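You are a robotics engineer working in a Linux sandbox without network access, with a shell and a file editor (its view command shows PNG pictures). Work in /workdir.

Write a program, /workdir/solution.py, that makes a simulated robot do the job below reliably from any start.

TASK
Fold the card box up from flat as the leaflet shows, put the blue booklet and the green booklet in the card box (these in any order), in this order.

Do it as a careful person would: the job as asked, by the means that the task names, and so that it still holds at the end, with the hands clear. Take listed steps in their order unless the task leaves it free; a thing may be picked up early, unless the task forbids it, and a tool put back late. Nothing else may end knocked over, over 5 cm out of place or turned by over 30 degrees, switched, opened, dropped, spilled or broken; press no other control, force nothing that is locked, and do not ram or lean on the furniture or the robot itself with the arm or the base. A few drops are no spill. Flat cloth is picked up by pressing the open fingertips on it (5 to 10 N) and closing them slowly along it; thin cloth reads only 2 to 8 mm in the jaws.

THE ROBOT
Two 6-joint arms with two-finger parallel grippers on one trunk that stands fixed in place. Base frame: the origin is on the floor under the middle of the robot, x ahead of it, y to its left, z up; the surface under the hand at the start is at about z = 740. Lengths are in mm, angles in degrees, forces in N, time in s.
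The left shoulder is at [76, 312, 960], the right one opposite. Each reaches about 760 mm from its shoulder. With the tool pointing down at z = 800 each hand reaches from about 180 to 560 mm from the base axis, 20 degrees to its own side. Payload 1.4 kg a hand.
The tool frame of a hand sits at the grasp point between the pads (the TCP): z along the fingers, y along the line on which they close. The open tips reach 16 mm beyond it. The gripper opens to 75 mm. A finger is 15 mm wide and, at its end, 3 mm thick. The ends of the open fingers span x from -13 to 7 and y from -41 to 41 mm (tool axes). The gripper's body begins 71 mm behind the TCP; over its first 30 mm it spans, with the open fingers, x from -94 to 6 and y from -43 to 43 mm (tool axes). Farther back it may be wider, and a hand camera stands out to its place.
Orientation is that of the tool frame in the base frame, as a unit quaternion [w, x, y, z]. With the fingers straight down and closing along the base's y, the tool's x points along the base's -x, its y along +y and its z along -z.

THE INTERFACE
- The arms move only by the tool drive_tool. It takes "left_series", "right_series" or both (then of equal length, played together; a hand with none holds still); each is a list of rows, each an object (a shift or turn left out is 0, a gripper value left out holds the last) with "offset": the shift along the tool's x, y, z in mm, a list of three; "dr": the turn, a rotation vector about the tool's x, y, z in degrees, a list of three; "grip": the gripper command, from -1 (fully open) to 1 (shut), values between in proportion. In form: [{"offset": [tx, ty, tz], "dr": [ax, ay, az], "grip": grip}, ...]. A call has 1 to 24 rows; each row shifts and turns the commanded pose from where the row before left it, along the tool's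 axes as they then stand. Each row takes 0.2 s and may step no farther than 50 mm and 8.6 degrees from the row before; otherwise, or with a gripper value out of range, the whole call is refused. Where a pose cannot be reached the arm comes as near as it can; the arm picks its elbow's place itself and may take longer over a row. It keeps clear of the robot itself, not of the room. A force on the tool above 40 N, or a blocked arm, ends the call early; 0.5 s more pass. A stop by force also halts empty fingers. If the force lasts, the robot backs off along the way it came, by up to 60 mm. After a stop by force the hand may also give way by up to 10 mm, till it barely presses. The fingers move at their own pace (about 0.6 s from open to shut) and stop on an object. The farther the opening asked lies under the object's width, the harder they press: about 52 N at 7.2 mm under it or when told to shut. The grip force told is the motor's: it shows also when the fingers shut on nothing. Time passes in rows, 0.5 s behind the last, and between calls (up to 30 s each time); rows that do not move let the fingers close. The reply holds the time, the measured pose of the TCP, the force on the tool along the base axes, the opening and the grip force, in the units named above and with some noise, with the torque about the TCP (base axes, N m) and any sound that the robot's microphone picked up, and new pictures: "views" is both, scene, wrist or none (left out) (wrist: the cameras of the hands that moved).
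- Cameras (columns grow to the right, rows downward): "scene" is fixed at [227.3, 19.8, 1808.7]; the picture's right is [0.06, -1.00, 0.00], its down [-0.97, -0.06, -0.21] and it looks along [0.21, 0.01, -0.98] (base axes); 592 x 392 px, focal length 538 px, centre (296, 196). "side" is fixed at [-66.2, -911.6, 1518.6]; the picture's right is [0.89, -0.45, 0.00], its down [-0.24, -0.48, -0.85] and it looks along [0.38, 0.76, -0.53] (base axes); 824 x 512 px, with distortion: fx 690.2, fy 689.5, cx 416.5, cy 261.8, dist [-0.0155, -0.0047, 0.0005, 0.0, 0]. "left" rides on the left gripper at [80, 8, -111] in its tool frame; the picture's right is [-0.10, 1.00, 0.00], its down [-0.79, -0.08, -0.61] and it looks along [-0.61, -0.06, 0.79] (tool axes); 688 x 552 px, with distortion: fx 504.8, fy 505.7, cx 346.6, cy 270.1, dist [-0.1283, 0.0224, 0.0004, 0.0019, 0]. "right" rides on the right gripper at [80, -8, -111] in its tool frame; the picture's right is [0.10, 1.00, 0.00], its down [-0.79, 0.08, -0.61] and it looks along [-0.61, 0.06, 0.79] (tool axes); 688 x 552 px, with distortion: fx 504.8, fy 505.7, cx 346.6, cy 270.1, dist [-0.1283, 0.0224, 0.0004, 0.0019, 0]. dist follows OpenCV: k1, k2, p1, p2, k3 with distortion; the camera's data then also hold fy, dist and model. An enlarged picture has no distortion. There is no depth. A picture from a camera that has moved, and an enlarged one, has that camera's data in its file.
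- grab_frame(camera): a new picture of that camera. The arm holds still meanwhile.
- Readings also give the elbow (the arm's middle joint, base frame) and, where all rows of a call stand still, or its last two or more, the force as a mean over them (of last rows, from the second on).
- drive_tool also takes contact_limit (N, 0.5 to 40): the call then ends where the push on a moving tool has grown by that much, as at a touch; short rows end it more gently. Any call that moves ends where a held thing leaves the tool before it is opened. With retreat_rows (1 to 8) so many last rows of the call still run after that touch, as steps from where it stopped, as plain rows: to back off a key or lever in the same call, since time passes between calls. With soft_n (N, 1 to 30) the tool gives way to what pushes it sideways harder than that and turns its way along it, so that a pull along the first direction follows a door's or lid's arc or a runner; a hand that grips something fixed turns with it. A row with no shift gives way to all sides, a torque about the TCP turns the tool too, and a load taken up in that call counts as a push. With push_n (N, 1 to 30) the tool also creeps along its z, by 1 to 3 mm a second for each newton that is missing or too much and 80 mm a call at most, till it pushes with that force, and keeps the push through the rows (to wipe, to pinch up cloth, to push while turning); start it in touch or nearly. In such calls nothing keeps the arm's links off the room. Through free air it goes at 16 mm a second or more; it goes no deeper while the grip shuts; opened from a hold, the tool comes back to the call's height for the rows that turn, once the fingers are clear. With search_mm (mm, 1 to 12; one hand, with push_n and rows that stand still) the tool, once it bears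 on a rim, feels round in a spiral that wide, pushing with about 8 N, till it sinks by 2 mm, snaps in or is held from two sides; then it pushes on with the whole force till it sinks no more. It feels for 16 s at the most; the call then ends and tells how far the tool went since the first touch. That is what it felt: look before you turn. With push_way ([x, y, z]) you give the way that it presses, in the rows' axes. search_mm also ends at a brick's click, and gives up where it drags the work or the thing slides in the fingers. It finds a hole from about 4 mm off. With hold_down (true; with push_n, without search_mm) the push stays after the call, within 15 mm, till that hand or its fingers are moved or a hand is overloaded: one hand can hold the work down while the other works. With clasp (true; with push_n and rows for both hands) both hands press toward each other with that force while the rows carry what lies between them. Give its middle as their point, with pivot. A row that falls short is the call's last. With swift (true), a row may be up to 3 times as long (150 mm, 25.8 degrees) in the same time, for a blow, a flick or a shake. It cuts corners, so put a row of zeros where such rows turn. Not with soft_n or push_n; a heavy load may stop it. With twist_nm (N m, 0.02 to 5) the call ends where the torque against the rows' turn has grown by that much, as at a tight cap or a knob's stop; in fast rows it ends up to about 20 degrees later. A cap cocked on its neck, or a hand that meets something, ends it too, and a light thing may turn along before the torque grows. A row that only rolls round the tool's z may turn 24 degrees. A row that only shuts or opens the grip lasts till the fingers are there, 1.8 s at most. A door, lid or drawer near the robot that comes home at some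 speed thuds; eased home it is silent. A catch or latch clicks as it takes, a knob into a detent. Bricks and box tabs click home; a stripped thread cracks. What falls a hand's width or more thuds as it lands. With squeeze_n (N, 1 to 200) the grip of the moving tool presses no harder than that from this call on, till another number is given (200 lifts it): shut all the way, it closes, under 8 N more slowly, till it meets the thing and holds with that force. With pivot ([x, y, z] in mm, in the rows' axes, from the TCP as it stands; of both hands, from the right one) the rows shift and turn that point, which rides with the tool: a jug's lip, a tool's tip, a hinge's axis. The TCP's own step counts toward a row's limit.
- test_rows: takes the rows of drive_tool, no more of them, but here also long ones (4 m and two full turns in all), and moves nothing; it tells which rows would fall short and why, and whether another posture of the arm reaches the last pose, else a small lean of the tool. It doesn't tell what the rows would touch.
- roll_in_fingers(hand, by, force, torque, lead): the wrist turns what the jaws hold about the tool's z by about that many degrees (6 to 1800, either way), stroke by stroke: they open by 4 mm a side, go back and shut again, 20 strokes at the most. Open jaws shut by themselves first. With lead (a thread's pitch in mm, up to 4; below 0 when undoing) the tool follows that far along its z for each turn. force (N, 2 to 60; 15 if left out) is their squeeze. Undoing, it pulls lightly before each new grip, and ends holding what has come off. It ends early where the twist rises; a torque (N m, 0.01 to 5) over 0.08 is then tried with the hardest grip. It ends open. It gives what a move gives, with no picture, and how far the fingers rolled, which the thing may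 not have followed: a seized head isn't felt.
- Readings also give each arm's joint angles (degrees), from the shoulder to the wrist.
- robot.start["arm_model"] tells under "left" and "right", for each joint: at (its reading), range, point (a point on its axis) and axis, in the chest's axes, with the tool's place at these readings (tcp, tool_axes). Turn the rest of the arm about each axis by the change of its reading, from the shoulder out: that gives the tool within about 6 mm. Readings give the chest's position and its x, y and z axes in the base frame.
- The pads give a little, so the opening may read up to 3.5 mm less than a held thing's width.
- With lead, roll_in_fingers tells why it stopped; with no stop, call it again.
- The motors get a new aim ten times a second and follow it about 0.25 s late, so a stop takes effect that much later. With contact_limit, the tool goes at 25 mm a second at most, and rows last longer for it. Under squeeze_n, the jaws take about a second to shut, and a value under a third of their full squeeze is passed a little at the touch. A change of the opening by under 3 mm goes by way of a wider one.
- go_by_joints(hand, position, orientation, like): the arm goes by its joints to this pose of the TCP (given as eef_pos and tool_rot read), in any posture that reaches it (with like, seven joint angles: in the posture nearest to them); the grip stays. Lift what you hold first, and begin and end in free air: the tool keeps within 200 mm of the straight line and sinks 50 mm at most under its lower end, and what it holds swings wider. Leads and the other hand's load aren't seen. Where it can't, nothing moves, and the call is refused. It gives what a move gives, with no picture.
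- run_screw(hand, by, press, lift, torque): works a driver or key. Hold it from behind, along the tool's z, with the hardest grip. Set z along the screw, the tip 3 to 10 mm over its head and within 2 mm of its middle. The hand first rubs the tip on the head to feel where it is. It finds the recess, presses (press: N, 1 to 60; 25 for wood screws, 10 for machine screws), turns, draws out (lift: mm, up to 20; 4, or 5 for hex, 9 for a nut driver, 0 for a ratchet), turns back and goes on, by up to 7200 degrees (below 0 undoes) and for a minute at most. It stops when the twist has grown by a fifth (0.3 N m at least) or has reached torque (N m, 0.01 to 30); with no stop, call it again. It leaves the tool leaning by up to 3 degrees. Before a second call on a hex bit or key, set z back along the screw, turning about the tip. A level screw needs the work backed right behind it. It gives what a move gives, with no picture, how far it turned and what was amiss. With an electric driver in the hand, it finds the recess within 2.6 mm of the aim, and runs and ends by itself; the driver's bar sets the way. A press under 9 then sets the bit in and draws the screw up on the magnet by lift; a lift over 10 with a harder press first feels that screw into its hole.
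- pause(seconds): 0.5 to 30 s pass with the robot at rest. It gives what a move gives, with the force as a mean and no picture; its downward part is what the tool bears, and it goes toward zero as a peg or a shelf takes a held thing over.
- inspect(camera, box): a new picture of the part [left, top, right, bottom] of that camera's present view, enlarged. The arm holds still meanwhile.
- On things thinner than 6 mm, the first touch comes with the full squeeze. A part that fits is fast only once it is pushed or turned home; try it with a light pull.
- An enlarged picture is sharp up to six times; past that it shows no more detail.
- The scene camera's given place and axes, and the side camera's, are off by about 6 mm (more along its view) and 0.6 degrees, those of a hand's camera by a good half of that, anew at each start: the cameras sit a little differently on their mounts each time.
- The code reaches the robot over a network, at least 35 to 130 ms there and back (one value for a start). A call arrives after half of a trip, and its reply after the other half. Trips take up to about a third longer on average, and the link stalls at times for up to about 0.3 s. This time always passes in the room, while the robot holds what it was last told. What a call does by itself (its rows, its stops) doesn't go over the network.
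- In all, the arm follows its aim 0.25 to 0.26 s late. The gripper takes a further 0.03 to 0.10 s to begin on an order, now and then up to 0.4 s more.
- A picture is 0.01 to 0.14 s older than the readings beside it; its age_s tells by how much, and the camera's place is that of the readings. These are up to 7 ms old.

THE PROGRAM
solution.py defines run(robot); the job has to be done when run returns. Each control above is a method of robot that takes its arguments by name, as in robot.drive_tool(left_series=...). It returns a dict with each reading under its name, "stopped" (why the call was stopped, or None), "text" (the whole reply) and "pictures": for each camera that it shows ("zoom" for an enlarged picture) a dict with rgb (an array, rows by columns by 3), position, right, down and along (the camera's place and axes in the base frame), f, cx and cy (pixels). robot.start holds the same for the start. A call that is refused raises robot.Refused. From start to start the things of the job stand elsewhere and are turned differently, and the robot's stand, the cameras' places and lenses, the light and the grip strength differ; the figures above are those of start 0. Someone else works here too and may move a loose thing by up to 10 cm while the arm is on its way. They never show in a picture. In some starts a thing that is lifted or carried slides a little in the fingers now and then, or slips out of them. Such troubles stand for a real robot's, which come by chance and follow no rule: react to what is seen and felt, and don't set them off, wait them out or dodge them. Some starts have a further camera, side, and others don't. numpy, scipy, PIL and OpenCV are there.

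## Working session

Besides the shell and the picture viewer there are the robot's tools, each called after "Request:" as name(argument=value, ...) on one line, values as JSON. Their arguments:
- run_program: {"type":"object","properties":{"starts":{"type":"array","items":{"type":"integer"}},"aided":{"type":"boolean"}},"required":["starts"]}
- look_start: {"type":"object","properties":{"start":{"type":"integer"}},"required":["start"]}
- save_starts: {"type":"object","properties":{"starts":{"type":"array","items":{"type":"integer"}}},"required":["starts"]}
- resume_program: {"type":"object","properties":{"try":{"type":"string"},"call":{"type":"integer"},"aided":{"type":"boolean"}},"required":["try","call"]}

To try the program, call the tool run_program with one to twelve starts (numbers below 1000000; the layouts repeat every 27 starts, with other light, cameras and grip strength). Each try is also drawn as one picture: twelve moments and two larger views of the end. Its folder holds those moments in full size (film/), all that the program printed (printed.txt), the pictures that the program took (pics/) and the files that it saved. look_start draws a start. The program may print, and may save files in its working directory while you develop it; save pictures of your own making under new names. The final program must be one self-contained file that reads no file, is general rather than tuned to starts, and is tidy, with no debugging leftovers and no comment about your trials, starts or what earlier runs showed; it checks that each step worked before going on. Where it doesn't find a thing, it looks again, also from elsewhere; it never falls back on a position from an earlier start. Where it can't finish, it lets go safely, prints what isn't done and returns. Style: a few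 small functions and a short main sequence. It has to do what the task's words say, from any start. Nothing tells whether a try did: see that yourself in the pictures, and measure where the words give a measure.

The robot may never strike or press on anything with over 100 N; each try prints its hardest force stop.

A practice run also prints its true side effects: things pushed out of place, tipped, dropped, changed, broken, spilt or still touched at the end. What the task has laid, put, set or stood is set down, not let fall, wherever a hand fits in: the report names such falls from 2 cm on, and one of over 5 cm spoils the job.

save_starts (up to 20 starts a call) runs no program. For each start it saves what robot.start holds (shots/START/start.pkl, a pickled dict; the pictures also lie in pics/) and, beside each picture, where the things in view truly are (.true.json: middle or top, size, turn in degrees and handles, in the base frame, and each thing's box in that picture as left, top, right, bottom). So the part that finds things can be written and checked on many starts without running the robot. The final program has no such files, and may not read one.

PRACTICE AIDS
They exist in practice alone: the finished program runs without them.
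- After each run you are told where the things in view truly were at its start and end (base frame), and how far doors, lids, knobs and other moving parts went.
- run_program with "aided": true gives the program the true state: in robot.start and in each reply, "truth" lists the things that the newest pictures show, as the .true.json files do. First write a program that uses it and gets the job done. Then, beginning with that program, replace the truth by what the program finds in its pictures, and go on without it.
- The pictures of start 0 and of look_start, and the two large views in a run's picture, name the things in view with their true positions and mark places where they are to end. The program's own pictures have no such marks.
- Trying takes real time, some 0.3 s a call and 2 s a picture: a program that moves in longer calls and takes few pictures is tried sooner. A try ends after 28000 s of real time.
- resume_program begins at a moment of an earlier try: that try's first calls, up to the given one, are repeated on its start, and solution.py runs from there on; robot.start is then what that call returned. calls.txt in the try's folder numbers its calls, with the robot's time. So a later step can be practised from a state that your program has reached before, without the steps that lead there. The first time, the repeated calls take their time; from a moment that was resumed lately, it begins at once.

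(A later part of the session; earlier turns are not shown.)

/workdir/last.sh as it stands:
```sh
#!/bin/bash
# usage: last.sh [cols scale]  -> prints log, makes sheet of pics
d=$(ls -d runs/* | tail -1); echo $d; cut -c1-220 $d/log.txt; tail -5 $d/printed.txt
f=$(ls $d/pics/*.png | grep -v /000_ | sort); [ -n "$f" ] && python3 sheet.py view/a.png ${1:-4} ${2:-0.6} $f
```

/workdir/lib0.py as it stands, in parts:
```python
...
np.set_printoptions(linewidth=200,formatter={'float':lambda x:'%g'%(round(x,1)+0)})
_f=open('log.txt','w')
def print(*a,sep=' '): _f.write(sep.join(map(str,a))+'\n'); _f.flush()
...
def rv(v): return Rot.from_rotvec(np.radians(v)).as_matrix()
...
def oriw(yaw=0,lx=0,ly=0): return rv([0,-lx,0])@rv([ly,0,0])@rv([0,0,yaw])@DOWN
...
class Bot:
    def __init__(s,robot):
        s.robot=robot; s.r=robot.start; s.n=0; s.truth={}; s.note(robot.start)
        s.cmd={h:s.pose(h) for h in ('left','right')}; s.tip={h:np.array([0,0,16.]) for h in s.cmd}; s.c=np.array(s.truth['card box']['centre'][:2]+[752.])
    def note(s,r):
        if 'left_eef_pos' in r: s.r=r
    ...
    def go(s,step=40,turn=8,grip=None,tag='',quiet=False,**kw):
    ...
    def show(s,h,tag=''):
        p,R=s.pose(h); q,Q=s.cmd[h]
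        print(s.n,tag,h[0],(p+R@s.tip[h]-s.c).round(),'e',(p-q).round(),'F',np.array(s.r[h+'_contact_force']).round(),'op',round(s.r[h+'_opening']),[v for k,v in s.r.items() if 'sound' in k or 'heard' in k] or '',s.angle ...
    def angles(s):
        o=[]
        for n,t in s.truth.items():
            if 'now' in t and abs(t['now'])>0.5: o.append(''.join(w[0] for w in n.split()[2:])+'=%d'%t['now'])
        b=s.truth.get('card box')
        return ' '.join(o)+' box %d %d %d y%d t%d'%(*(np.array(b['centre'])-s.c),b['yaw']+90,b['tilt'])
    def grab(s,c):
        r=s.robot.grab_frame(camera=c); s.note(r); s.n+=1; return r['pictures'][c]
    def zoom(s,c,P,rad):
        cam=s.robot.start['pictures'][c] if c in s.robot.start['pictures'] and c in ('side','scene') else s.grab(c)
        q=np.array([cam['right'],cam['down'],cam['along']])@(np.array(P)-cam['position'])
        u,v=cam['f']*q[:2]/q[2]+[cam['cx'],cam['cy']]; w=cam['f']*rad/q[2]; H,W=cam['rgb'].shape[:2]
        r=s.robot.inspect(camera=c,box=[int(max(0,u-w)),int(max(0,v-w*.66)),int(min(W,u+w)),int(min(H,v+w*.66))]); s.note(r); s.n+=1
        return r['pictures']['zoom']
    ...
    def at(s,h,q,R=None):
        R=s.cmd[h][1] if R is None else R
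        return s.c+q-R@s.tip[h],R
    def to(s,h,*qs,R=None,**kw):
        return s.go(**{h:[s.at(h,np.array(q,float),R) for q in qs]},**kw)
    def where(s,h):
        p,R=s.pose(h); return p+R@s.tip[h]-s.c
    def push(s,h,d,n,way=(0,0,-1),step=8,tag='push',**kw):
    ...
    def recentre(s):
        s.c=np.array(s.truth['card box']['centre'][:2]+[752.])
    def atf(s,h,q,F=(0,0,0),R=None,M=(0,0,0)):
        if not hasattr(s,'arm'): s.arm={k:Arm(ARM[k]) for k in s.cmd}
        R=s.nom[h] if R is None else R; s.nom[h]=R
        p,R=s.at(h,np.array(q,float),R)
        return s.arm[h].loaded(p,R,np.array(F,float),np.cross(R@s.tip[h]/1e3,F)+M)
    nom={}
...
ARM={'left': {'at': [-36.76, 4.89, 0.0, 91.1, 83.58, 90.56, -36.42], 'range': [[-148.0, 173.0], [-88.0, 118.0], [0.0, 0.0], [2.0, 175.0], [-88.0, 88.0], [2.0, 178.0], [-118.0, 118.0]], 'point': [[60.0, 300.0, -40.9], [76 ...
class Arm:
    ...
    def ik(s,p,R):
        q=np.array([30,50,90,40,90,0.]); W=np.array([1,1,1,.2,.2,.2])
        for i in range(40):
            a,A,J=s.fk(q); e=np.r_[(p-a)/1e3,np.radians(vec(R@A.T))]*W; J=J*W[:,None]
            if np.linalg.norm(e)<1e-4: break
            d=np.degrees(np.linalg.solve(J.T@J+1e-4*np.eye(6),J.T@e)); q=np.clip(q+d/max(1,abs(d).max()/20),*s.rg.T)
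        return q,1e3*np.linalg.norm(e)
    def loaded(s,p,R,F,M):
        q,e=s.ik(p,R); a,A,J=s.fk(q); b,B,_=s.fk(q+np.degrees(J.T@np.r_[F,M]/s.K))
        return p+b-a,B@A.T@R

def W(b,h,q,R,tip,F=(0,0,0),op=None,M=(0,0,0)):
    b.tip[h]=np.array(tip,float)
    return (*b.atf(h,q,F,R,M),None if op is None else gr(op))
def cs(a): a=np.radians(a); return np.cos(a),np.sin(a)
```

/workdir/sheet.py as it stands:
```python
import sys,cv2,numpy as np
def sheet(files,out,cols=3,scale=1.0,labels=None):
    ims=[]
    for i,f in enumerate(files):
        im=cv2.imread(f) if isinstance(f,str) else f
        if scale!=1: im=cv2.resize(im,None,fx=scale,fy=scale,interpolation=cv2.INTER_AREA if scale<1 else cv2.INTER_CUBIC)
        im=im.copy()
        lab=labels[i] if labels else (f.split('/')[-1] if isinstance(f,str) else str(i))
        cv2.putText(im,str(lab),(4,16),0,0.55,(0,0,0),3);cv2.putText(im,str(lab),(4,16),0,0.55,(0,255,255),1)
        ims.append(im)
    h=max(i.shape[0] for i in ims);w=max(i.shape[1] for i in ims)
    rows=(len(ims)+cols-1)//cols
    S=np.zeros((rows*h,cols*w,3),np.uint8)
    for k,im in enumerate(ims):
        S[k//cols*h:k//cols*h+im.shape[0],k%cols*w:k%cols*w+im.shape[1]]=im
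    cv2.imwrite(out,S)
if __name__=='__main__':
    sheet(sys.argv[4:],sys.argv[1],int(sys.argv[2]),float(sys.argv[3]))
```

Request:
run_program(starts=[2], aided=true)

```text
start 2: the program ran to its end; ended at 32 s after 16 calls; force stops 0; side effects: none; picture: runs/030_start2/film.png
truly, at the start (base frame, mm): card box middle [416.0, 18.0, 753.0], turned -90.0 degrees; blue booklet middle [472.0, 320.0, 763.0], turned -59.0 degrees; card box inside top [420.0, 18.0, 755.0], turned -90.0 degrees; green booklet middle [397.0, -329.0, 762.0], turned 54.0 degrees; card box right front ear middle [332.0, -100.0, 753.0], turned to 0.0 degrees (shut 90.0, open 0.0); card box left front ear middle [331.0, 134.0, 753.0], turned to 0.0 degrees (shut 90.0, open 0.0); card box right outer wall middle [417.0, -100.0, 753.0], turned to 0.0 degrees (shut 90.0, open 0.0); card box right wall top middle [417.0, -127.0, 753.0], turned to 0.0 degrees (shut 90.0, open 0.0); card box front wall middle [330.0, 17.0, 753.0], turned to -0.0 degrees (shut 90.0, open 0.0); card box left outer wall middle [415.0, 135.0, 753.0], turned to 0.0 degrees (shut 90.0, open 0.0); card box left wall top middle [415.0, 163.0, 753.0], turned to 0.0 degrees (shut 90.0, open 0.0); card box right inner wall middle [417.0, -154.0, 753.0], turned to 0.0 degrees (shut 90.0, open 0.0); card box left inner wall middle [415.0, 189.0, 753.0], turned to 0.0 degrees (shut 90.0, open 0.0); blue work board middle [406.0, 18.0, 746.0], turned -90.0 degrees; card box right back ear middle [501.0, -99.0, 753.0], turned to 0.0 degrees (shut 90.0, open 0.0); card box left back ear middle [500.0, 135.0, 753.0], turned to 0.0 degrees (shut 90.0, open 0.0)
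truly, at the end (base frame, mm): card box middle [421.0, 14.0, 753.0], turned -87.0 degrees; blue booklet middle [472.0, 320.0, 763.0], turned -59.0 degrees; card box inside top [425.0, 14.0, 755.0], turned -87.0 degrees; green booklet middle [397.0, -329.0, 762.0], turned 54.0 degrees; card box back wall middle [507.0, 18.0, 753.0], turned to -0.0 degrees (shut 90.0, open 0.0); blue work board middle [406.0, 18.0, 746.0], turned -90.0 degrees; card box right back ear middle [511.0, -98.0, 754.0], turned to 0.1 degrees (shut 90.0, open 0.0); card box right outer wall middle [427.0, -104.0, 754.0], turned to 0.0 degrees (shut 90.0, open 0.0); card box right wall top middle [429.0, -131.0, 754.0], turned to -0.0 degrees (shut 90.0, open 0.0); card box front wall middle [335.0, 9.0, 754.0], turned to 0.6 degrees (shut 90.0, open 0.0); card box left back ear middle [499.0, 135.0, 754.0], turned to 0.4 degrees (shut 90.0, open 0.0); card box left outer wall middle [415.0, 131.0, 754.0], turned to 0.2 degrees (shut 90.0, open 0.0); card box right inner wall middle [430.0, -158.0, 754.0], turned to -0.0 degrees (shut 90.0, open 0.0); card box right front ear middle [343.0, -107.0, 754.0], turned to -0.0 degrees (shut 90.0, open 0.0); card box left wall top middle [413.0, 158.0, 754.0], turned to -0.0 degrees (shut 90.0, open 0.0); card box left front ear middle [331.0, 126.0, 754.0], turned to 0.0 degrees (shut 90.0, open 0.0)
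truly, parts that move: card box right front ear turns from 90 (shut) to 0 (open) degrees: 0 at the start, 0 to 0 on the way, -0 at the end; card box left front ear turns from 90 (shut) to 0 (open) degrees: 0 at the start, 0 to 0 on the way, 0 at the end; card box right outer wall turns from 90 (shut) to 0 (open) degrees: 0 at the start, 0 to 0 on the way, 0 at the end; card box right wall top turns from 90 (shut) to 0 (open) degrees: 0 at the start, 0 to 0 on the way, -0 at the end; card box front wall turns from 90 (shut) to 0 (open) degrees: -0 at the start, -0 to 0.6 on the way, 0.6 at the end; card box left outer wall turns from 90 (shut) to 0 (open) degrees: 0 at the start, 0 to 0.2 on the way, 0.2 at the end; card box left wall top turns from 90 (shut) to 0 (open) degrees: 0 at the start, 0 to 0 on the way, -0 at the end; card box right inner wall turns from 90 (shut) to 0 (open) degrees: 0 at the start, 0 to 0 on the way, -0 at the end
```

```bash
cd /workdir; ./last.sh 3 0.6
```

```text
runs/030_start2
4  l [91 46 2] e [41 -29 55] F [2 -1 15] op 0   box 0 0 2 y0 t0
7  r [-106 -7 1] e [-38 -6 -14] F [-6 -2 0] op 75   box 1 -1 2 y1 t0
8 24 r [-55 -5 86] e [-2 -2 -3] F [0 0 0] op 75  fw=0 box 5 -4 2 y3 t0
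9 deep r [-38 0 94] e [0 -1 2] F [-1 -1 0] op 75  fw=0 box 5 -4 2 y3 t0
10 shut r [-22 -6 108] e [0 -1 -2] F [1 1 0] op 0  fw=0 box 5 -4 2 y3 t0
12 66 r [18 -27 101] e [0 0 1] F [3 2 0] op 0  fw=0 box 5 -4 2 y3 t0
14 off l [59 299 156] e [0 -1 -4] F [-1 0 -1] op 0  fw=0 box 5 -4 1 y3 t0
   NOTE right hand out of reach, approached as far as the arm can: row 4 (row 4: joint 4 at its end (1 is at the shoulder); short by 4.0 mm and 2.0 degrees)
15 90 r [49 -26 93] e [-15 -1 1] F [0 -1 0] op 0  fw=0 box 5 -4 1 y3 t0
   NOTE right hand out of reach, approached as far as the arm can: row 1 (row 1: joint 4 at its end (1 is at the shoulder); short by 10.0 mm and 1.0 degrees)
```

```bash
cd /workdir; cut -c1-200 runs/022*/log.txt; cat e15.py; cut -c1-200 runs/021*/log.txt; cut -c1-200 runs/026*/log.txt | head -12
```

```text
4  l [-1 43 2] e [41 -32 44] F [-1 0 16] op 0   box 0 0 1 y0 t0
pad lx0 al3 in [0 -191 0] up [0 -191 15] 14.6 later [0 -191 15] 14.7
pad lx0 al10 in [-1 -191 1] up [0 -190 17] 17.3 later [0 -190 17] 17.4
pad lx0 al20 in [-1 -191 2] up [0 -190 18] 17.1 later [0 -190 18] 17.1
pad lx15 al3 in [-1 -191 -2] up [0 -190 14] 17.1 later [0 -190 15] 17.4
pad lx15 al10 in [-3 -190 -1] up [-2 -189 15] 16.6 later [-2 -189 15] 16.6
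pad lx15 al20 in [-3 -190 0] up [-3 -189 16] 15.7 later [-3 -189 16] 15.8
pad lx30 al3 in [-3 -190 -3] up [-2 -189 13] 16.4 later [-2 -189 13] 16.4
pad lx30 al10 in [-4 -190 -2] up [-4 -189 14] 16.7 later [-4 -189 14] 16.7
pad lx30 al20 in [-6 -191 -1] up [-6 -190 12] 13.8 later [-6 -190 12] 13.9
shut lx10 al-20 in [-1 -193 -2] up [-1 -191 14] 17.3 later [-1 -191 15] 17.9
shut lx10 al-10 in [-1 -192 -1] up [0 -190 15] 16.7 later [-1 -190 15] 16.7
shut lx10 al0 in [-2 -191 -1] up [-1 -189 14] 15.9 later [-1 -189 14] 15.9
shut lx10 al10 in [-1 -190 1] up [-1 -189 16] 15.2 later [-1 -188 16] 15.4
shut lx30 al-20 in [-2 -193 -4] up [-1 -190 12] 17.0 later [-1 -190 12] 17.2
shut lx30 al-10 in [-2 -191 -3] up [-2 -189 12] 15.0 later [-2 -189 12] 15.1
shut lx30 al0 in [-4 -190 -2] up [-3 -189 12] 15.3 later [-3 -188 12] 15.3
shut lx30 al10 in [-4 -190 -1] up [-4 -189 13] 14.9 later [-4 -189 13] 14.9
xface al-25 in [-1 -195 -1] up [-1 -194 14] 16.6 later [-1 -194 14] 16.7
xface al-15 in [-2 -194 -1] up [-2 -193 14] 16.0 later [-2 -192 14] 16.1
xface al-5 in [-1 -193 -1] up [-1 -192 14] 14.4 later [-1 -192 13] 14.4
xface al5 in [-2 -192 1] up [-2 -191 16] 17.0 later [-2 -191 16] 17.0
def run(robot):
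    b=Bot(robot); c=b.c
    b.tip['left']=np.array([5,0,16]); b.tip['right']=np.array([0,-37.5,16]); X=0
    b.go(left=b.atf('left',[0,40,80],R=oriw(-90,0,-30)),right=b.atf('right',[X,-210,80],R=DOWN),quiet=True)
    b.tof('left',[0,40,15],grip=1,quiet=True); b.tof('left',[0,40,3],step=4,quiet=True); b.tof('left',[0,40,3],F=[0,0,-16],step=5)
    def ht():
        a,t,i=[np.radians(b.truth['card box right '+n]['now']) for n in ('outer wall','wall top','inner wall')]
        return round(48*np.sin(a)+7*np.sin(a+t)+46*np.sin(a+t+i),1)
    def test(name,R,tip,g,N=5):
        b.recentre(); b.tip['right']=np.array(tip,float)
        b.tof('right',[X,-212,14],R=R,quiet=True,grip=g); b.tof('right',[X,-207,0],F=[0,0,-1.5],step=4,quiet=True); z0=b.where('right')[2]
        b.tof('right',[X,-194,z0],F=[0,N,-1.5],step=4,quiet=True); p0=b.where('right')
        b.tof('right',[X,-193,z0+18],F=[0,N,.5],step=10,quiet=True); h1=ht(); p1=b.where('right')
        b.go(right=[b.cmd['right']]*8,quiet=True); h2=ht(); p2=b.where('right')
        print(name,'in',p0.round(),'up',p1.round(),h1,'later',p2.round(),h2)
        b.tof('right',[X,-212,22],quiet=True)
    for lx in (0,15,30):
        for al in (3,10,20):
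            test('pad lx%d al%d'%(lx,al),orie(0,lx,al),[5,-37.5,16],-1)
    for lx in (10,30):
        for al in (-20,-10,0,10):
            test('shut lx%d al%d'%(lx,al),orie(0,lx,al),[5,3,16],1)
    for al in (-25,-15,-5,5):
        test('xface al%d'%al,orie(-90,0,al),[7,0,16],1)
4  l [0 22 3] e [39 -33 44] F [0 0 14] op 0   box 0 0 1 y0 t0
6 down r [2 -209 4] e [1 -2 8] F [-1 0 5] op 75   box 0 0 1 y0 t0
7 in r [1 -192 4] e [-2 -23 4] F [2 -6 2] op 75   box 0 0 1 y0 t0
9 z 5 r [0 -192 5] e [-3 -24 -5] F [0 -5 0] op 75   box 0 0 1 y0 t0
      inner [1 -172 2]
10 z 10 r [-1 -192 7] e [-3 -24 -8] F [2 -4 -1] op 75   box 0 0 1 y0 t0
      inner [1 -172 2]
11 z 16 r [0 -169 17] e [-2 -3 -3] F [-4 -1 0] op 75   box 0 0 1 y0 t0
      inner [1 -172 2]
13 R -8 5 8 r [4 -171 18] e [-1 -2 -2] F [3 1 0] op 75   box 0 0 1 y0 t0
      inner [1 -172 2]
14 R -8 25 8 r [8 -171 20] e [0 -3 -2] F [3 2 -1] op 75   box 0 0 1 y0 t0
      inner [1 -172 2]
15 R 0 25 25 r [3 -172 24] e [0 0 -1] F [3 2 -2] op 75   box 0 0 1 y0 t0
      inner [1 -172 2]
16 R 0 25 45 r [-3 -177 25] e [0 0 1] F [1 1 2] op 75   box 0 0 1 y0 t0
      inner [1 -172 2]
18 under r [-2 -159 13] e [0 -2 0] F [3 1 -2] op 75   box 0 0 1 y0 t0
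      inner [1 -172 2]
4  l [84 47 2] e [44 -28 51] F [-2 -1 12] op 0   box 0 0 2 y0 t0
6 down r [-125 -11 1] e [-1 1 5] F [-2 -2 2] op 75   box 0 0 2 y0 t0
7 in r [-107 -11 1] e [-30 -7 -7] F [-6 -2 2] op 75   box 0 -1 2 y1 t0
8 lift r [-103 -15 21] e [-33 -12 -15] F [-5 -1 -2] op 75  fw=0 bw=6 box 4 -2 8 y2 t6
9 roll r [-103 -15 24] e [-28 -9 -21] F [-2 2 -1] op 75  fw=1 bw=7 box 4 -2 9 y2 t7
10 lean r [-74 -4 62] e [-3 1 -2] F [2 2 -1] op 75  fw=1 box 4 -2 1 y2 t0
12 30 r [-61 -8 97] e [-1 0 -3] F [0 1 0] op 75  fw=1 box 4 -2 1 y2 t0
13 48 r [-34 -10 136] e [-1 0 0] F [-2 -1 0] op 75  fw=1 box 4 -2 2 y2 t0
14 shut r [-39 -9 137] e [-1 0 -2] F [0 0 -2] op 0  fw=1 box 4 -2 2 y2 t0
17 off l [99 105 87] e [-1 0 -3] F [1 -1 -2] op 0  fw=1 box 2 -2 1 y2 t0
18 down r [-68 -17 41] e [0 0 1] F [-4 -2 2] op 0  fw=1 box 2 -2 1 y2 t0
19 over r [-43 -15 37] e [0 -1 1] F [-4 -3 1] op 0  fw=1 box 2 -2 1 y2 t0
```

```bash
cd /workdir
python3 - <<'E'
s=open('lib0.py').read()
s=s.replace("""        return s.c+q-R@s.tip[h],R
""","""        return s.c+s.Rb@q-R@s.tip[h],R
""")
s=s.replace("return p+R@s.tip[h]-s.c","return s.Rb.T@(p+R@s.tip[h]-s.c)")
s=s.replace("""        s.c=np.array(s.truth['card box']['centre'][:2]+[752.])
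    def atf""","""        s.c=np.array(s.truth['card box']['centre'][:2]+[752.]); s.Rb=rv([0,0,s.truth['card box']['yaw']+90])
    Rb=np.eye(3)
    def atf""")
s=s.replace("""        p,R=s.at(h,np.array(q,float),R)
        return s.arm[h].loaded(p,R,np.array(F,float),np.cross(R@s.tip[h]/1e3,F)+M)""","""        p,R=s.at(h,np.array(q,float),s.Rb@R); F=s.Rb@np.array(F,float)
        return s.arm[h].loaded(p,R,F,np.cross(R@s.tip[h]/1e3,F)+s.Rb@M)""")
s=s.replace("h[0],(p+R@s.tip[h]-s.c).round()","h[0],s.where(h).round()")
open('lib0.py','w').write(s)
E
cat > e20.py <<'E'
def main(robot):
    b=Bot(robot); b.recentre()
    L=lambda *a,**k: W(b,'left',*a,**k); Rr=lambda *a,**k: W(b,'right',*a,**k)
    RL=oriw(-90,0,-30); T=[5,0,16]; YA=35; Y=0
    b.go(right=([300,-250,880],oriw(90,4,3)),quiet=True)
    b.go(left=L([92,YA,80],RL,T,op=0),quiet=True)
    b.go(left=L([92,YA,15],RL,T),quiet=True); b.go(left=[L([92,YA,3],RL,T),L([92,YA,3],RL,T,F=[-3,0,-16])],step=5)
    def ff(t,N,T): c,s=cs(t); return np.array([N*c+T*s,0,-N*s+T*c])
    def test(a0,a1,ly,N,dn,op=75):
        b.recentre(); P=[5,op/2 if op else -3,16]; R0=oriw(90,a0,ly)
        b.go(right=[Rr([-128,Y,30],R0,P,op=op),Rr([-125,Y,12],R0,P)],quiet=True); b.go(right=Rr([-122,Y,0],R0,P,F=[0,0,-dn]),step=4,quiet=True)
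        z0=b.where('right')[2]
        b.go(right=Rr([-110,Y,z0],R0,P,F=[N,0,-dn]),step=5,quiet=True); p=b.where('right'); x0=p[0]+110; t0=b.truth['card box back wall']['now']
        def edge(t): c,s=cs(t); return np.array([61.5-171*c+x0,Y,171*s+z0])
        b.go(right=[Rr(edge(t),oriw(90,a0+(a1-a0)*t/15,ly),P,F=ff(t,N,.5+t/17)) for t in (5,10,15)],step=25,quiet=True)
        print('a',a0,a1,'ly',ly,'N',N,'dn',dn,'op',op,'| x0 %.1f z0 %.1f %.1f t0 %.1f ->'%(x0,z0,p[2],t0),b.truth['card box back wall']['now'],'F',np.round(b.r['right_contact_force']),b.angles())
        b.go(right=[Rr(edge(15)+[-25,0,0],R0,P),Rr([-115,Y,62],R0,P),Rr([-95,Y,55],R0,P),Rr([-95,Y,12],R0,P)],step=25,quiet=True)
        b.go(right=[Rr([-95,Y,1],R0,P,F=[0,0,-3]),Rr([-95,Y,20],R0,P)],step=8,quiet=True)
    test(5,5,30,6,1.5); test(5,5,30,6,4); test(0,0,30,6,4); test(12,12,30,6,4); test(5,5,10,6,4); test(5,5,30,4,3)
    test(5,17,30,6,1.5); test(5,17,30,6,4); test(-5,-5,30,6,4); test(20,20,30,6,4); test(5,5,30,8,4); test(0,0,30,6,4,0); test(-12,-12,30,6,4,0)
E
cat lib0.py e20.py > solution.py
```

```text
(no output)
```

Request:
run_program(starts=[2], aided=true)

```text
start 2: the program ran to its end; ended at 161 s after 82 calls; force stops 0; side effects: order box front is still touched; order box back is still touched; picture: runs/031_start2/film.png
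truly, at the start (base frame, mm): card box middle [416.0, 18.0, 753.0], turned -90.0 degrees; blue booklet middle [472.0, 320.0, 763.0], turned -59.0 degrees; card box inside top [420.0, 18.0, 755.0], turned -90.0 degrees; green booklet middle [397.0, -329.0, 762.0], turned 54.0 degrees; card box right front ear middle [332.0, -100.0, 753.0], turned to 0.0 degrees (shut 90.0, open 0.0); card box left front ear middle [331.0, 134.0, 753.0], turned to 0.0 degrees (shut 90.0, open 0.0); card box right outer wall middle [417.0, -100.0, 753.0], turned to 0.0 degrees (shut 90.0, open 0.0); card box right wall top middle [417.0, -127.0, 753.0], turned to 0.0 degrees (shut 90.0, open 0.0); card box front wall middle [330.0, 17.0, 753.0], turned to -0.0 degrees (shut 90.0, open 0.0); card box left outer wall middle [415.0, 135.0, 753.0], turned to 0.0 degrees (shut 90.0, open 0.0); card box left wall top middle [415.0, 163.0, 753.0], turned to 0.0 degrees (shut 90.0, open 0.0); card box right inner wall middle [417.0, -154.0, 753.0], turned to 0.0 degrees (shut 90.0, open 0.0); card box left inner wall middle [415.0, 189.0, 753.0], turned to 0.0 degrees (shut 90.0, open 0.0); blue work board middle [406.0, 18.0, 746.0], turned -90.0 degrees; card box right back ear middle [501.0, -99.0, 753.0], turned to 0.0 degrees (shut 90.0, open 0.0); card box left back ear middle [500.0, 135.0, 753.0], turned to 0.0 degrees (shut 90.0, open 0.0)
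truly, at the end (base frame, mm): card box middle [422.0, 11.0, 753.0], turned -85.0 degrees; blue booklet middle [472.0, 321.0, 763.0], turned -59.0 degrees; card box inside top [426.0, 12.0, 755.0], turned -85.0 degrees; green booklet middle [397.0, -330.0, 762.0], turned 54.0 degrees; card box front wall middle [337.0, 4.0, 753.0], turned to -0.1 degrees (shut 90.0, open 0.0); card box back wall middle [508.0, 18.0, 753.0], turned to -0.1 degrees (shut 90.0, open 0.0); card box left back ear middle [497.0, 135.0, 754.0], turned to 0.5 degrees (shut 90.0, open 0.0); blue work board middle [406.0, 18.0, 746.0], turned -90.0 degrees; card box left front ear middle [329.0, 121.0, 754.0], turned to 0.5 degrees (shut 90.0, open 0.0); card box right front ear middle [348.0, -112.0, 754.0], turned to 0.7 degrees (shut 90.0, open 0.0); card box left outer wall middle [413.0, 129.0, 754.0], turned to 0.4 degrees (shut 90.0, open 0.0); card box left wall top middle [410.0, 156.0, 754.0], turned to -0.0 degrees (shut 90.0, open 0.0); card box right outer wall middle [432.0, -106.0, 754.0], turned to 0.0 degrees (shut 90.0, open 0.0); card box right back ear middle [516.0, -98.0, 754.0], turned to 0.2 degrees (shut 90.0, open 0.0); card box left inner wall middle [408.0, 183.0, 754.0], turned to -0.0 degrees (shut 90.0, open 0.0); card box right wall top middle [434.0, -133.0, 754.0], turned to -0.0 degrees (shut 90.0, open 0.0)
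truly, parts that move: card box right front ear turns from 90 (shut) to 0 (open) degrees: 0 at the start, 0 to 0.7 on the way, 0.7 at the end; card box left front ear turns from 90 (shut) to 0 (open) degrees: 0 at the start, 0 to 0.5 on the way, 0.5 at the end; card box right outer wall turns from 90 (shut) to 0 (open) degrees: 0 at the start, 0 to 0.1 on the way, 0 at the end; card box right wall top turns from 90 (shut) to 0 (open) degrees: 0 at the start, 0 to 0 on the way, -0 at the end; card box front wall turns from 90 (shut) to 0 (open) degrees: -0 at the start, -0.2 to 3 on the way, -0.1 at the end; card box left outer wall turns from 90 (shut) to 0 (open) degrees: 0 at the start, 0 to 0.5 on the way, 0.4 at the end; card box left wall top turns from 90 (shut) to 0 (open) degrees: 0 at the start, 0 to 0 on the way, -0 at the end; card box right inner wall turns from 90 (shut) to 0 (open) degrees: 0 at the start, 0 to 0 on the way, -0 at the end
```

```bash
cd /workdir; ./last.sh 3 0.6
```

```text
runs/031_start2
4  l [88 35 1] e [66 -34 61] F [2 0 17] op 0   box 0 0 2 y0 t0
a 5 5 ly 30 N 6 dn 1.5 op 75 | x0 2.9 z0 1.2 1.6 t0 -0.1 -> 12.1 F [-7 -1 -1] fw=3 bw=12 box 1 0 15 y0 t13
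a 5 5 ly 30 N 6 dn 4 op 75 | x0 2.5 z0 0.5 0.7 t0 -0.0 -> 11.3 F [-5 1 -3] fw=2 bw=11 box 1 0 14 y0 t12
a 0 0 ly 30 N 6 dn 4 op 75 | x0 2.9 z0 1.0 1.0 t0 -0.1 -> 11.5 F [-6 0 -2] fw=2 bw=11 box 2 0 14 y0 t12
a 12 12 ly 30 N 6 dn 4 op 75 | x0 2.7 z0 0.0 0.5 t0 -0.0 -> 11.1 F [-5 -1 -1] fw=2 bw=11 box 1 0 14 y0 t12
   NOTE right hand out of reach, approached as far as the arm can: row 4 (row 4: the arm would meet the other arm; short by 4.0 mm and 0.0 degrees)
a 5 5 ly 10 N 6 dn 4 op 75 | x0 2.5 z0 0.8 1.3 t0 -0.0 -> 10.5 F [-5 0 0] fw=2 bw=10 box 1 0 13 y0 t11
a 5 5 ly 30 N 4 dn 3 op 75 | x0 1.3 z0 0.5 0.7 t0 -0.0 -> 11.1 F [-5 -1 -1] fw=2 bw=11 box 1 0 14 y0 t11
a 5 17 ly 30 N 6 dn 1.5 op 75 | x0 3.0 z0 0.8 1.0 t0 -0.0 -> 11.6 F [-4 1 -2] fw=2 bw=11 box 2 0 14 y1 t12
a 5 17 ly 30 N 6 dn 4 op 75 | x0 2.7 z0 0.7 0.7 t0 -0.0 -> 12.1 F [-3 1 -1] fw=3 bw=12 box 2 0 15 y1 t12
   NOTE right hand out of reach, approached as far as the arm can: row 3 (row 3: the arm would meet the other arm; short by 6.0 mm and 0.0 degrees)
a -5 -5 ly 30 N 6 dn 4 op 75 | x0 25.0 z0 6.7 4.4 t0 -0.1 -> -0.1 F [-4 -1 0]  box 0 0 2 y1 t0
a 20 20 ly 30 N 6 dn 4 op 75 | x0 4.3 z0 -1.8 -1.3 t0 -0.0 -> -0.0 F [-3 -2 0]  box 3 -1 2 y1 t0
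a 5 5 ly 30 N 8 dn 4 op 75 | x0 3.6 z0 -0.8 0.0 t0 -0.0 -> 5.6 F [-7 1 -1] fw=0 bw=5 box 4 -4 8 y3 t6
a 0 0 ly 30 N 6 dn 4 op 0 | x0 3.2 z0 -2.0 -1.4 t0 -0.0 -> 5.8 F [-5 0 -1] fw=1 bw=5 box 3 -3 8 y5 t6
a -12 -12 ly 30 N 6 dn 4 op 0 | x0 2.5 z0 -0.7 -0.2 t0 -0.0 -> 5.4 F [-6 1 -2] rfe=0 fw=1 bw=5 box 1 -1 7 y5 t6
```

```bash
cd /workdir
cat > /tmp/k.py <<'E'
import sys; sys.path.insert(0,'/workdir')
exec(open('/workdir/lib0.py').read().replace("_f=open('log.txt','w')","_f=sys.stdout"))
A={h:Arm(ARM[h]) for h in ARM}
E
cat > /tmp/k1.py <<'E'
exec(open('/tmp/k.py').read())
for cx,cy in ((340,20),(416,20),(416,100),(416,-28),(470,20)):
  for ly in (30,40,50):
    o=[]
    for t,g in ((66,82),(78,98),(90,110),(111,111),(0,111)):
        c,s=cs(t); cg,sg=cs(g); R=oriw(90,90-g,ly); tip=np.array([cx+61.5-123*c-16*cg,cy-5,753+123*s+16*sg])
        q,e=A['right'].ik(tip-R@[5,0,16],R); o.append('p%3d y%3d r%4d e%2d'%(q[3],q[4],q[5],e))
    print(cx,cy,ly,*o,sep=' | ')
E
python3 /tmp/k1.py
```

```text
340 | 20 | 30 | p 29 y 74 r -43 e 0 | p 53 y 62 r -46 e 0 | p 79 y 54 r -50 e 0 | p 84 y 53 r -53 e57 | p 30 y 54 r -39 e 0
340 | 20 | 40 | p 18 y 65 r -43 e 0 | p 41 y 53 r -45 e 0 | p 63 y 46 r -49 e 0 | p 80 y 45 r -53 e 0 | p 16 y 47 r -36 e 0
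340 | 20 | 50 | p  5 y 56 r -43 e 0 | p 28 y 45 r -43 e 0 | p 48 y 38 r -46 e 0 | p 60 y 37 r -50 e 0 | p  0 y 41 r -32 e 0
416 | 20 | 30 | p 37 y 71 r -49 e 0 | p 70 y 60 r -52 e 0 | p 80 y 54 r -54 e49 | p 78 y 53 r -55 e58 | p 45 y 54 r -47 e 0
416 | 20 | 40 | p 26 y 62 r -50 e 0 | p 56 y 52 r -52 e 0 | p 81 y 46 r -53 e25 | p 78 y 45 r -54 e41 | p 32 y 46 r -45 e 0
416 | 20 | 50 | p 14 y 52 r -49 e 0 | p 42 y 43 r -50 e 0 | p 73 y 37 r -52 e 0 | p 74 y 37 r -52 e26 | p 17 y 38 r -41 e 0
416 | 100 | 30 | p 43 y 74 r -42 e 0 | p 75 y 62 r -44 e17 | p 84 y 54 r -44 e61 | p 82 y 53 r -45 e88 | p 50 y 54 r -38 e 0
416 | 100 | 40 | p 28 y 66 r -42 e 0 | p 61 y 54 r -43 e 0 | p 74 y 47 r -42 e39 | p 75 y 46 r -42 e63 | p 32 y 48 r -34 e 0
416 | 100 | 50 | p 13 y 57 r -41 e 0 | p 40 y 47 r -39 e 0 | p 67 y 39 r -39 e13 | p 64 y 38 r -39 e42 | p 12 y 42 r -29 e 0
416 | -28 | 30 | p 36 y 69 r -55 e 0 | p 67 y 60 r -58 e 0 | p 83 y 54 r -60 e67 | p 80 y 54 r -61 e62 | p 45 y 53 r -53 e 0
416 | -28 | 40 | p 27 y 59 r -56 e 0 | p 57 y 50 r -58 e 0 | p 88 y 46 r -61 e 9 | p 80 y 45 r -61 e43 | p 35 y 45 r -53 e 0
416 | -28 | 50 | p 17 y 48 r -56 e 0 | p 46 y 41 r -57 e 0 | p 75 y 37 r -60 e 0 | p 80 y 36 r -60 e26 | p 23 y 37 r -51 e 0
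470 | 20 | 30 | p 45 y 69 r -53 e 0 | p 79 y 60 r -55 e19 | p 88 y 54 r -55 e62 | p 86 y 53 r -55 e100 | p 59 y 53 r -51 e 0
470 | 20 | 40 | p 34 y 60 r -54 e 0 | p 80 y 51 r -55 e 1 | p 78 y 45 r -54 e47 | p 77 y 45 r -54 e85 | p 45 y 46 r -50 e 0
470 | 20 | 50 | p 22 y 50 r -53 e 0 | p 56 y 42 r -53 e 0 | p 75 y 37 r -52 e32 | p 72 y 37 r -51 e64 | p 30 y 38 r -46 e 0
```

```bash
cd /workdir
cat > e21.py <<'E'
def walls(b):
    b.recentre()
    L=lambda *a,**k: W(b,'left',*a,**k); Rr=lambda *a,**k: W(b,'right',*a,**k)
    RL=oriw(-90,0,-33); T=[5,0,16]; YA=32; Y=-5; ly=33
    b.go(right=([300,-250,880],oriw(90,4,3)),quiet=True)
    b.go(left=L([92,YA,80],RL,T,op=0),quiet=True)
    b.go(left=L([92,YA,15],RL,T),quiet=True); b.go(left=[L([94,YA,3],RL,T),L([94,YA,3],RL,T,F=[-3,0,-15])],step=5)
    def ff(t,N,T): c,s=cs(t); return np.array([N*c+T*s,0,-N*s+T*c])
    P=[5,37.5,16]; R0=oriw(90,5,ly)
    b.go(right=[Rr([-128,Y,40],R0,P,op=75),Rr([-125,Y,12],R0,P)],quiet=True); b.go(right=Rr([-122,Y,0],R0,P,F=[0,0,-3]),step=4,quiet=True)
    z0=b.where('right')[2]
    b.go(right=Rr([-110,Y,z0],R0,P,F=[5.5,0,-3]),step=5); x0=0
    def pad(t,a,D,N):
        c,s=cs(t); ca,sa=cs(a)
        return Rr([61.5-171*c+x0+D*sa,Y,171*s+z0-D*ca],oriw(90,a,ly),P,F=ff(t,N,min(2,.5+t/14)))
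    b.go(right=[pad(t,a,0,5.5) for t,a in ((5,5),(10,8),(15,13),(20,19),(25,25))],step=25,tag='24')
    b.go(right=[pad(30,28,8,3),pad(35,32,20,1),pad(38,35,32,0)],step=15,tag='deep')
    def wall(t,g,F=(0,0,0),op=None,B=61.5,up=0,M=0):
        c,s=cs(t); cg,sg=cs(g)
        return Rr([B+x0-123*c-16*cg,Y,z0+1.4+123*s+16*sg+up],oriw(90,90-g,ly),[5,0,16],F=F,op=op,M=(0,M,0))
    b.go(right=[wall(50,55,op=g) for g in (60,40,20,0,0,0,0)],tag='shut')
    b.grab('right')
    b.go(right=[wall(58,66,F=ff(58,0,2)),wall(68,76,F=ff(68,0,2))],step=12,tag='68')
    b.zoom('side',b.c+[0,0,80],230)
    b.go(right=[wall(58,64),wall(46,56)],step=15,tag='46')
    b.go(left=[L([95,YA,12],RL,T),L([110,YA+30,60],RL,T),L([70,90,150],RL,T)],step=25,tag='off')
    b.go(right=[wall(30,60),wall(15,65),wall(0,75,F=[0,0,-3])],step=15,tag='down')
    b.go(right=[wall(0,95,F=[0,0,-5],M=.3),wall(0,111,F=[0,0,-5],M=.3)],step=12,tag='over')
    b.zoom('side',b.c+[0,0,60],230)
    b.go(right=[wall(0,87,F=[0,0,-2])],step=12,tag='back')
    b.go(right=[wall(0,64,F=[0,0,-1])],step=12,tag='tilt')
    def back(t,g,F=(0,0,0),op=None,up=0,M=0):
        c,s=cs(t); cg,sg=cs(g)
        return L([-61.5+123*c+(16+up)*cg,YA,z0+1.4+123*s+(16+up)*sg],oriw(-90,g-90,-ly),[5,0,16],F=F,op=op,M=(0,-M,0))
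    b.go(left=[back(22,85,up=70,op=75),back(22,85,up=40)],step=25,quiet=True); b.grab('left')
    b.go(left=[back(22,85)],step=12,tag='on')
    b.go(left=[back(22,85,op=0)]*4,tag='shut')
    b.go(right=[wall(0,64,op=60)]*2+[wall(0,70,up=60),Rr([-100,-200,120],oriw(90,10,20),T)],step=25,tag='off')
    b.go(left=[back(10,85),back(0,88,F=[0,0,-4],M=.3),back(0,111,F=[0,0,-5],M=.3)],step=12,tag='over')
    b.go(left=[back(0,87,F=[0,0,-2])],step=12,tag='back')
    b.grab('left'); b.zoom('side',b.c+[0,0,60],230)
def main(robot):
    b=Bot(robot); walls(b)
E
cat lib0.py e21.py > solution.py
```

```text
(no output)
```

Request:
run_program(starts=[2], aided=true)

```text
start 2: the program ran to its end; ended at 50 s after 29 calls; force stops 0; side effects: none; picture: runs/032_start2/film.png
truly, at the start (base frame, mm): card box middle [416.0, 18.0, 753.0], turned -90.0 degrees; blue booklet middle [472.0, 320.0, 763.0], turned -59.0 degrees; card box inside top [420.0, 18.0, 755.0], turned -90.0 degrees; green booklet middle [397.0, -329.0, 762.0], turned 54.0 degrees; card box right front ear middle [332.0, -100.0, 753.0], turned to 0.0 degrees (shut 90.0, open 0.0); card box left front ear middle [331.0, 134.0, 753.0], turned to 0.0 degrees (shut 90.0, open 0.0); card box right outer wall middle [417.0, -100.0, 753.0], turned to 0.0 degrees (shut 90.0, open 0.0); card box right wall top middle [417.0, -127.0, 753.0], turned to 0.0 degrees (shut 90.0, open 0.0); card box front wall middle [330.0, 17.0, 753.0], turned to -0.0 degrees (shut 90.0, open 0.0); card box left outer wall middle [415.0, 135.0, 753.0], turned to 0.0 degrees (shut 90.0, open 0.0); card box left wall top middle [415.0, 163.0, 753.0], turned to 0.0 degrees (shut 90.0, open 0.0); card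 box right inner wall middle [417.0, -154.0, 753.0], turned to 0.0 degrees (shut 90.0, open 0.0); card box left inner wall middle [415.0, 189.0, 753.0], turned to 0.0 degrees (shut 90.0, open 0.0); blue work board middle [406.0, 18.0, 746.0], turned -90.0 degrees; card box right back ear middle [501.0, -99.0, 753.0], turned to 0.0 degrees (shut 90.0, open 0.0); card box left back ear middle [500.0, 135.0, 753.0], turned to 0.0 degrees (shut 90.0, open 0.0)
truly, at the end (base frame, mm): card box middle [413.0, 19.0, 754.0], turned -89.0 degrees; blue booklet middle [472.0, 320.0, 763.0], turned -59.0 degrees; card box inside top [417.0, 19.0, 755.0], turned -89.0 degrees; green booklet middle [397.0, -329.0, 762.0], turned 54.0 degrees; card box back wall middle [499.0, 21.0, 754.0], turned to 1.6 degrees (shut 90.0, open 0.0); card box left back ear middle [496.0, 137.0, 754.0], turned to 0.3 degrees (shut 90.0, open 0.0); blue work board middle [406.0, 18.0, 746.0], turned -90.0 degrees; card box left outer wall middle [411.0, 137.0, 754.0], turned to 0.2 degrees (shut 90.0, open 0.0); card box left wall top middle [411.0, 164.0, 754.0], turned to -0.0 degrees (shut 90.0, open 0.0); card box left inner wall middle [411.0, 191.0, 754.0], turned to -0.0 degrees (shut 90.0, open 0.0); card box front wall middle [328.0, 18.0, 754.0], turned to -0.0 degrees (shut 90.0, open 0.0); card box right front ear middle [331.0, -99.0, 754.0], turned to 0.1 degrees (shut 90.0, open 0.0); card box right back ear middle [500.0, -96.0, 754.0], turned to 0.1 degrees (shut 90.0, open 0.0); card box left front ear middle [327.0, 134.0, 754.0], turned to 0.1 degrees (shut 90.0, open 0.0); card box right outer wall middle [415.0, -98.0, 754.0], turned to 0.0 degrees (shut 90.0, open 0.0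); card box right inner wall middle [416.0, -153.0, 754.0], turned to -0.0 degrees (shut 90.0, open 0.0)
truly, parts that move: card box right front ear turns from 90 (shut) to 0 (open) degrees: 0 at the start, 0 to 0.1 on the way, 0.1 at the end; card box left front ear turns from 90 (shut) to 0 (open) degrees: 0 at the start, 0 to 0.1 on the way, 0.1 at the end; card box right outer wall turns from 90 (shut) to 0 (open) degrees: 0 at the start, 0 to 0 on the way, 0 at the end; card box right wall top turns from 90 (shut) to 0 (open) degrees: 0 at the start, 0 to 0 on the way, -0 at the end; card box front wall turns from 90 (shut) to 0 (open) degrees: -0 at the start, -0.1 to 0.5 on the way, -0 at the end; card box left outer wall turns from 90 (shut) to 0 (open) degrees: 0 at the start, 0 to 0.2 on the way, 0.2 at the end; card box left wall top turns from 90 (shut) to 0 (open) degrees: 0 at the start, 0 to 0 on the way, -0 at the end; card box right inner wall turns from 90 (shut) to 0 (open) degrees: 0 at the start, 0 to 0 on the way, -0 at the end
```

```bash
cd /workdir; ./last.sh 3 0.6
```

```text
runs/032_start2
4  l [89 31 2] e [64 -35 61] F [5 0 15] op 0   box 0 0 2 y0 t0
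7  r [-108 -9 1] e [-34 -2 -7] F [-7 -2 3] op 75   box -1 0 2 y0 t0
8 24 r [-60 -2 90] e [-3 1 -1] F [2 3 0] op 75  bw=0 box -1 0 2 y0 t1
9 deep r [-42 3 96] e [-1 2 2] F [0 0 1] op 75  bw=0 box -1 0 2 y0 t1
10 shut r [-27 -6 108] e [0 -1 -1] F [0 0 0] op 0  bw=0 box -1 0 2 y0 t1
12 68 r [27 -2 144] e [0 0 1] F [-2 -2 -1] op 0  bw=0 box -1 0 2 y0 t1
14 46 r [-33 -4 103] e [0 1 -1] F [1 2 0] op 0  bw=0 box -1 0 2 y0 t1
15 off l [70 90 149] e [0 0 -1] F [4 -1 -1] op 0  bw=1 box -2 0 1 y1 t0
16 down r [-76 -16 6] e [0 1 1] F [-1 2 0] op 0  bw=1 box -2 0 1 y1 t0
17 over r [-72 -17 7] e [-5 0 5] F [-5 -2 3] op 0  bw=1 box 0 1 1 y1 t0
19 back r [-67 -11 11] e [1 0 0] F [4 3 -1] op 0  bw=1 box 1 1 1 y1 t0
20 tilt r [-72 -9 10] e [0 0 -2] F [1 1 0] op 0  bw=1 box 1 1 1 y1 t0
23 on l [55 33 66] e [1 1 2] F [-2 1 1] op 75  bw=1 box 1 1 1 y1 t0
24 shut l [54 33 64] e [0 1 -1] F [0 0 0] op 0  bw=1 box 1 1 1 y1 t0
25 off r [-101 -198 119] e [-1 2 -1] F [-3 0 -1] op 60  bw=1 box 0 1 2 y1 t0
26 over l [56 40 7] e [15 -5 10] F [5 -1 0] op 0  bw=1 box -2 1 2 y1 t0
27 back l [58 36 12] e [1 0 1] F [-5 2 0] op 0  bw=1 box -3 1 2 y1 t0
```

```bash
cd /workdir
python3 - <<'E'
s=open('e21.py').read()
a=s.index("    b.go(right=[pad(t,a,0,5.5)"); e=s.index("    def wall(")
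s=s[:a]+"""    b.go(right=[pad(t,5,0,N) for t,N in ((8,6),(21,7),(36,7))],step=50,tag='flick')
    b.go(right=[Rr([-125,Y,90],R0,P),Rr([-135,Y,20],oriw(90,12,ly),P)],step=30,tag='free')
    t0=b.truth['card box back wall']['now']
    if t0<2: raise Short
    D=min(20,171*cs(t0)[1]-3); w=pad(t0,12,D,0)
    b.go(right=[Rr([-122,Y,171*cs(t0)[1]+z0-D],None,P),pad(t0,12,D,3.5)],step=8,tag='bite')
    b.go(right=[pad(t0+(25-t0)*k/3,12+13*k/3,D,3.5) for k in (1,2,3)],step=25,tag='25')
    b.go(right=[pad(31,29,D/2+14,2),pad(35,32,30,1),pad(38,35,32,0)],step=15,tag='deep')
"""+s[e:]
s=s.replace("    b.grab('right')\n    b.go(right=[wall(58,66","    b.grab('right')\n    if b.truth['card box back wall']['now']<35: raise Short\n    b.go(right=[wall(58,66")
open('e21.py','w').write(s)
E
cat lib0.py e21.py > solution.py
```

```text
(no output)
```

Request:
run_program(starts=[2], aided=true)

```text
start 2: the program ran to its end; ended at 55 s after 32 calls; force stops 0; side effects: none; picture: runs/033_start2/film.png
truly, at the start (base frame, mm): card box middle [416.0, 18.0, 753.0], turned -90.0 degrees; blue booklet middle [472.0, 320.0, 763.0], turned -59.0 degrees; card box inside top [420.0, 18.0, 755.0], turned -90.0 degrees; green booklet middle [397.0, -329.0, 762.0], turned 54.0 degrees; card box right front ear middle [332.0, -100.0, 753.0], turned to 0.0 degrees (shut 90.0, open 0.0); card box left front ear middle [331.0, 134.0, 753.0], turned to 0.0 degrees (shut 90.0, open 0.0); card box right outer wall middle [417.0, -100.0, 753.0], turned to 0.0 degrees (shut 90.0, open 0.0); card box right wall top middle [417.0, -127.0, 753.0], turned to 0.0 degrees (shut 90.0, open 0.0); card box front wall middle [330.0, 17.0, 753.0], turned to -0.0 degrees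 (shut 90.0, open 0.0); card box left outer wall middle [415.0, 135.0, 753.0], turned to 0.0 degrees (shut 90.0, open 0.0); card box left wall top middle [415.0, 163.0, 753.0], turned to 0.0 degrees (shut 90.0, open 0.0); card box right inner wall middle [417.0, -154.0, 753.0], turned to 0.0 degrees (shut 90.0, open 0.0); card box left inner wall middle [415.0, 189.0, 753.0], turned to 0.0 degrees (shut 90.0, open 0.0); blue work board middle [406.0, 18.0, 746.0], turned -90.0 degrees; card box right back ear middle [501.0, -99.0, 753.0], turned to 0.0 degrees (shut 90.0, open 0.0); card box left back ear middle [500.0, 135.0, 753.0], turned to 0.0 degrees (shut 90.0, open 0.0)
truly, at the end (base frame, mm): card box middle [419.0, 17.0, 753.0], turned -88.0 degrees; blue booklet middle [472.0, 320.0, 763.0], turned -59.0 degrees; card box inside top [423.0, 17.0, 755.0], turned -88.0 degrees; green booklet middle [397.0, -329.0, 762.0], turned 54.0 degrees; card box back wall middle [501.0, 19.0, 767.0], turned to 32.7 degrees (shut 90.0, open 0.0); card box left back ear middle [496.0, 136.0, 766.0], turned to 0.3 degrees (shut 90.0, open 0.0); blue work board middle [406.0, 18.0, 746.0], turned -90.0 degrees; card box left outer wall middle [416.0, 134.0, 754.0], turned to 0.5 degrees (shut 90.0, open 0.0); card box left wall top middle [415.0, 162.0, 754.0], turned to -0.0 degrees (shut 90.0, open 0.0); card box front wall middle [342.0, 15.0, 773.0], turned to 52.2 degrees (shut 90.0, open 0.0); card box left inner wall middle [414.0, 188.0, 754.0], turned to -0.0 degrees (shut 90.0, open 0.0); card box right front ear middle [346.0, -102.0, 772.0], turned to -0.0 degrees (shut 90.0, open 0.0); card box left front ear middle [340.0, 132.0, 772.0], turned to -0.0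 degrees (shut 90.0, open 0.0); card box right back ear middle [502.0, -98.0, 766.0], turned to 0.2 degrees (shut 90.0, open 0.0); card box right outer wall middle [422.0, -101.0, 754.0], turned to 0.3 degrees (shut 90.0, open 0.0); card box right inner wall middle [423.0, -155.0, 754.0], turned to -0.0 degrees (shut 90.0, open 0.0)
truly, parts that move: card box right front ear turns from 90 (shut) to 0 (open) degrees: 0 at the start, 0 to 0 on the way, -0 at the end; card box left front ear turns from 90 (shut) to 0 (open) degrees: 0 at the start, 0 to 0 on the way, -0 at the end; card box right outer wall turns from 90 (shut) to 0 (open) degrees: 0 at the start, 0 to 0.5 on the way, 0.3 at the end; card box right wall top turns from 90 (shut) to 0 (open) degrees: 0 at the start, 0 to 0 on the way, -0 at the end; card box front wall turns from 90 (shut) to 0 (open) degrees: -0 at the start, -0 to 106.1 on the way, 52.2 at the end; card box left outer wall turns from 90 (shut) to 0 (open) degrees: 0 at the start, 0 to 0.7 on the way, 0.5 at the end; card box left wall top turns from 90 (shut) to 0 (open) degrees: 0 at the start, 0 to 0 on the way, -0 at the end; card box right inner wall turns from 90 (shut) to 0 (open) degrees: 0 at the start, 0 to 0 on the way, -0 at the end
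```

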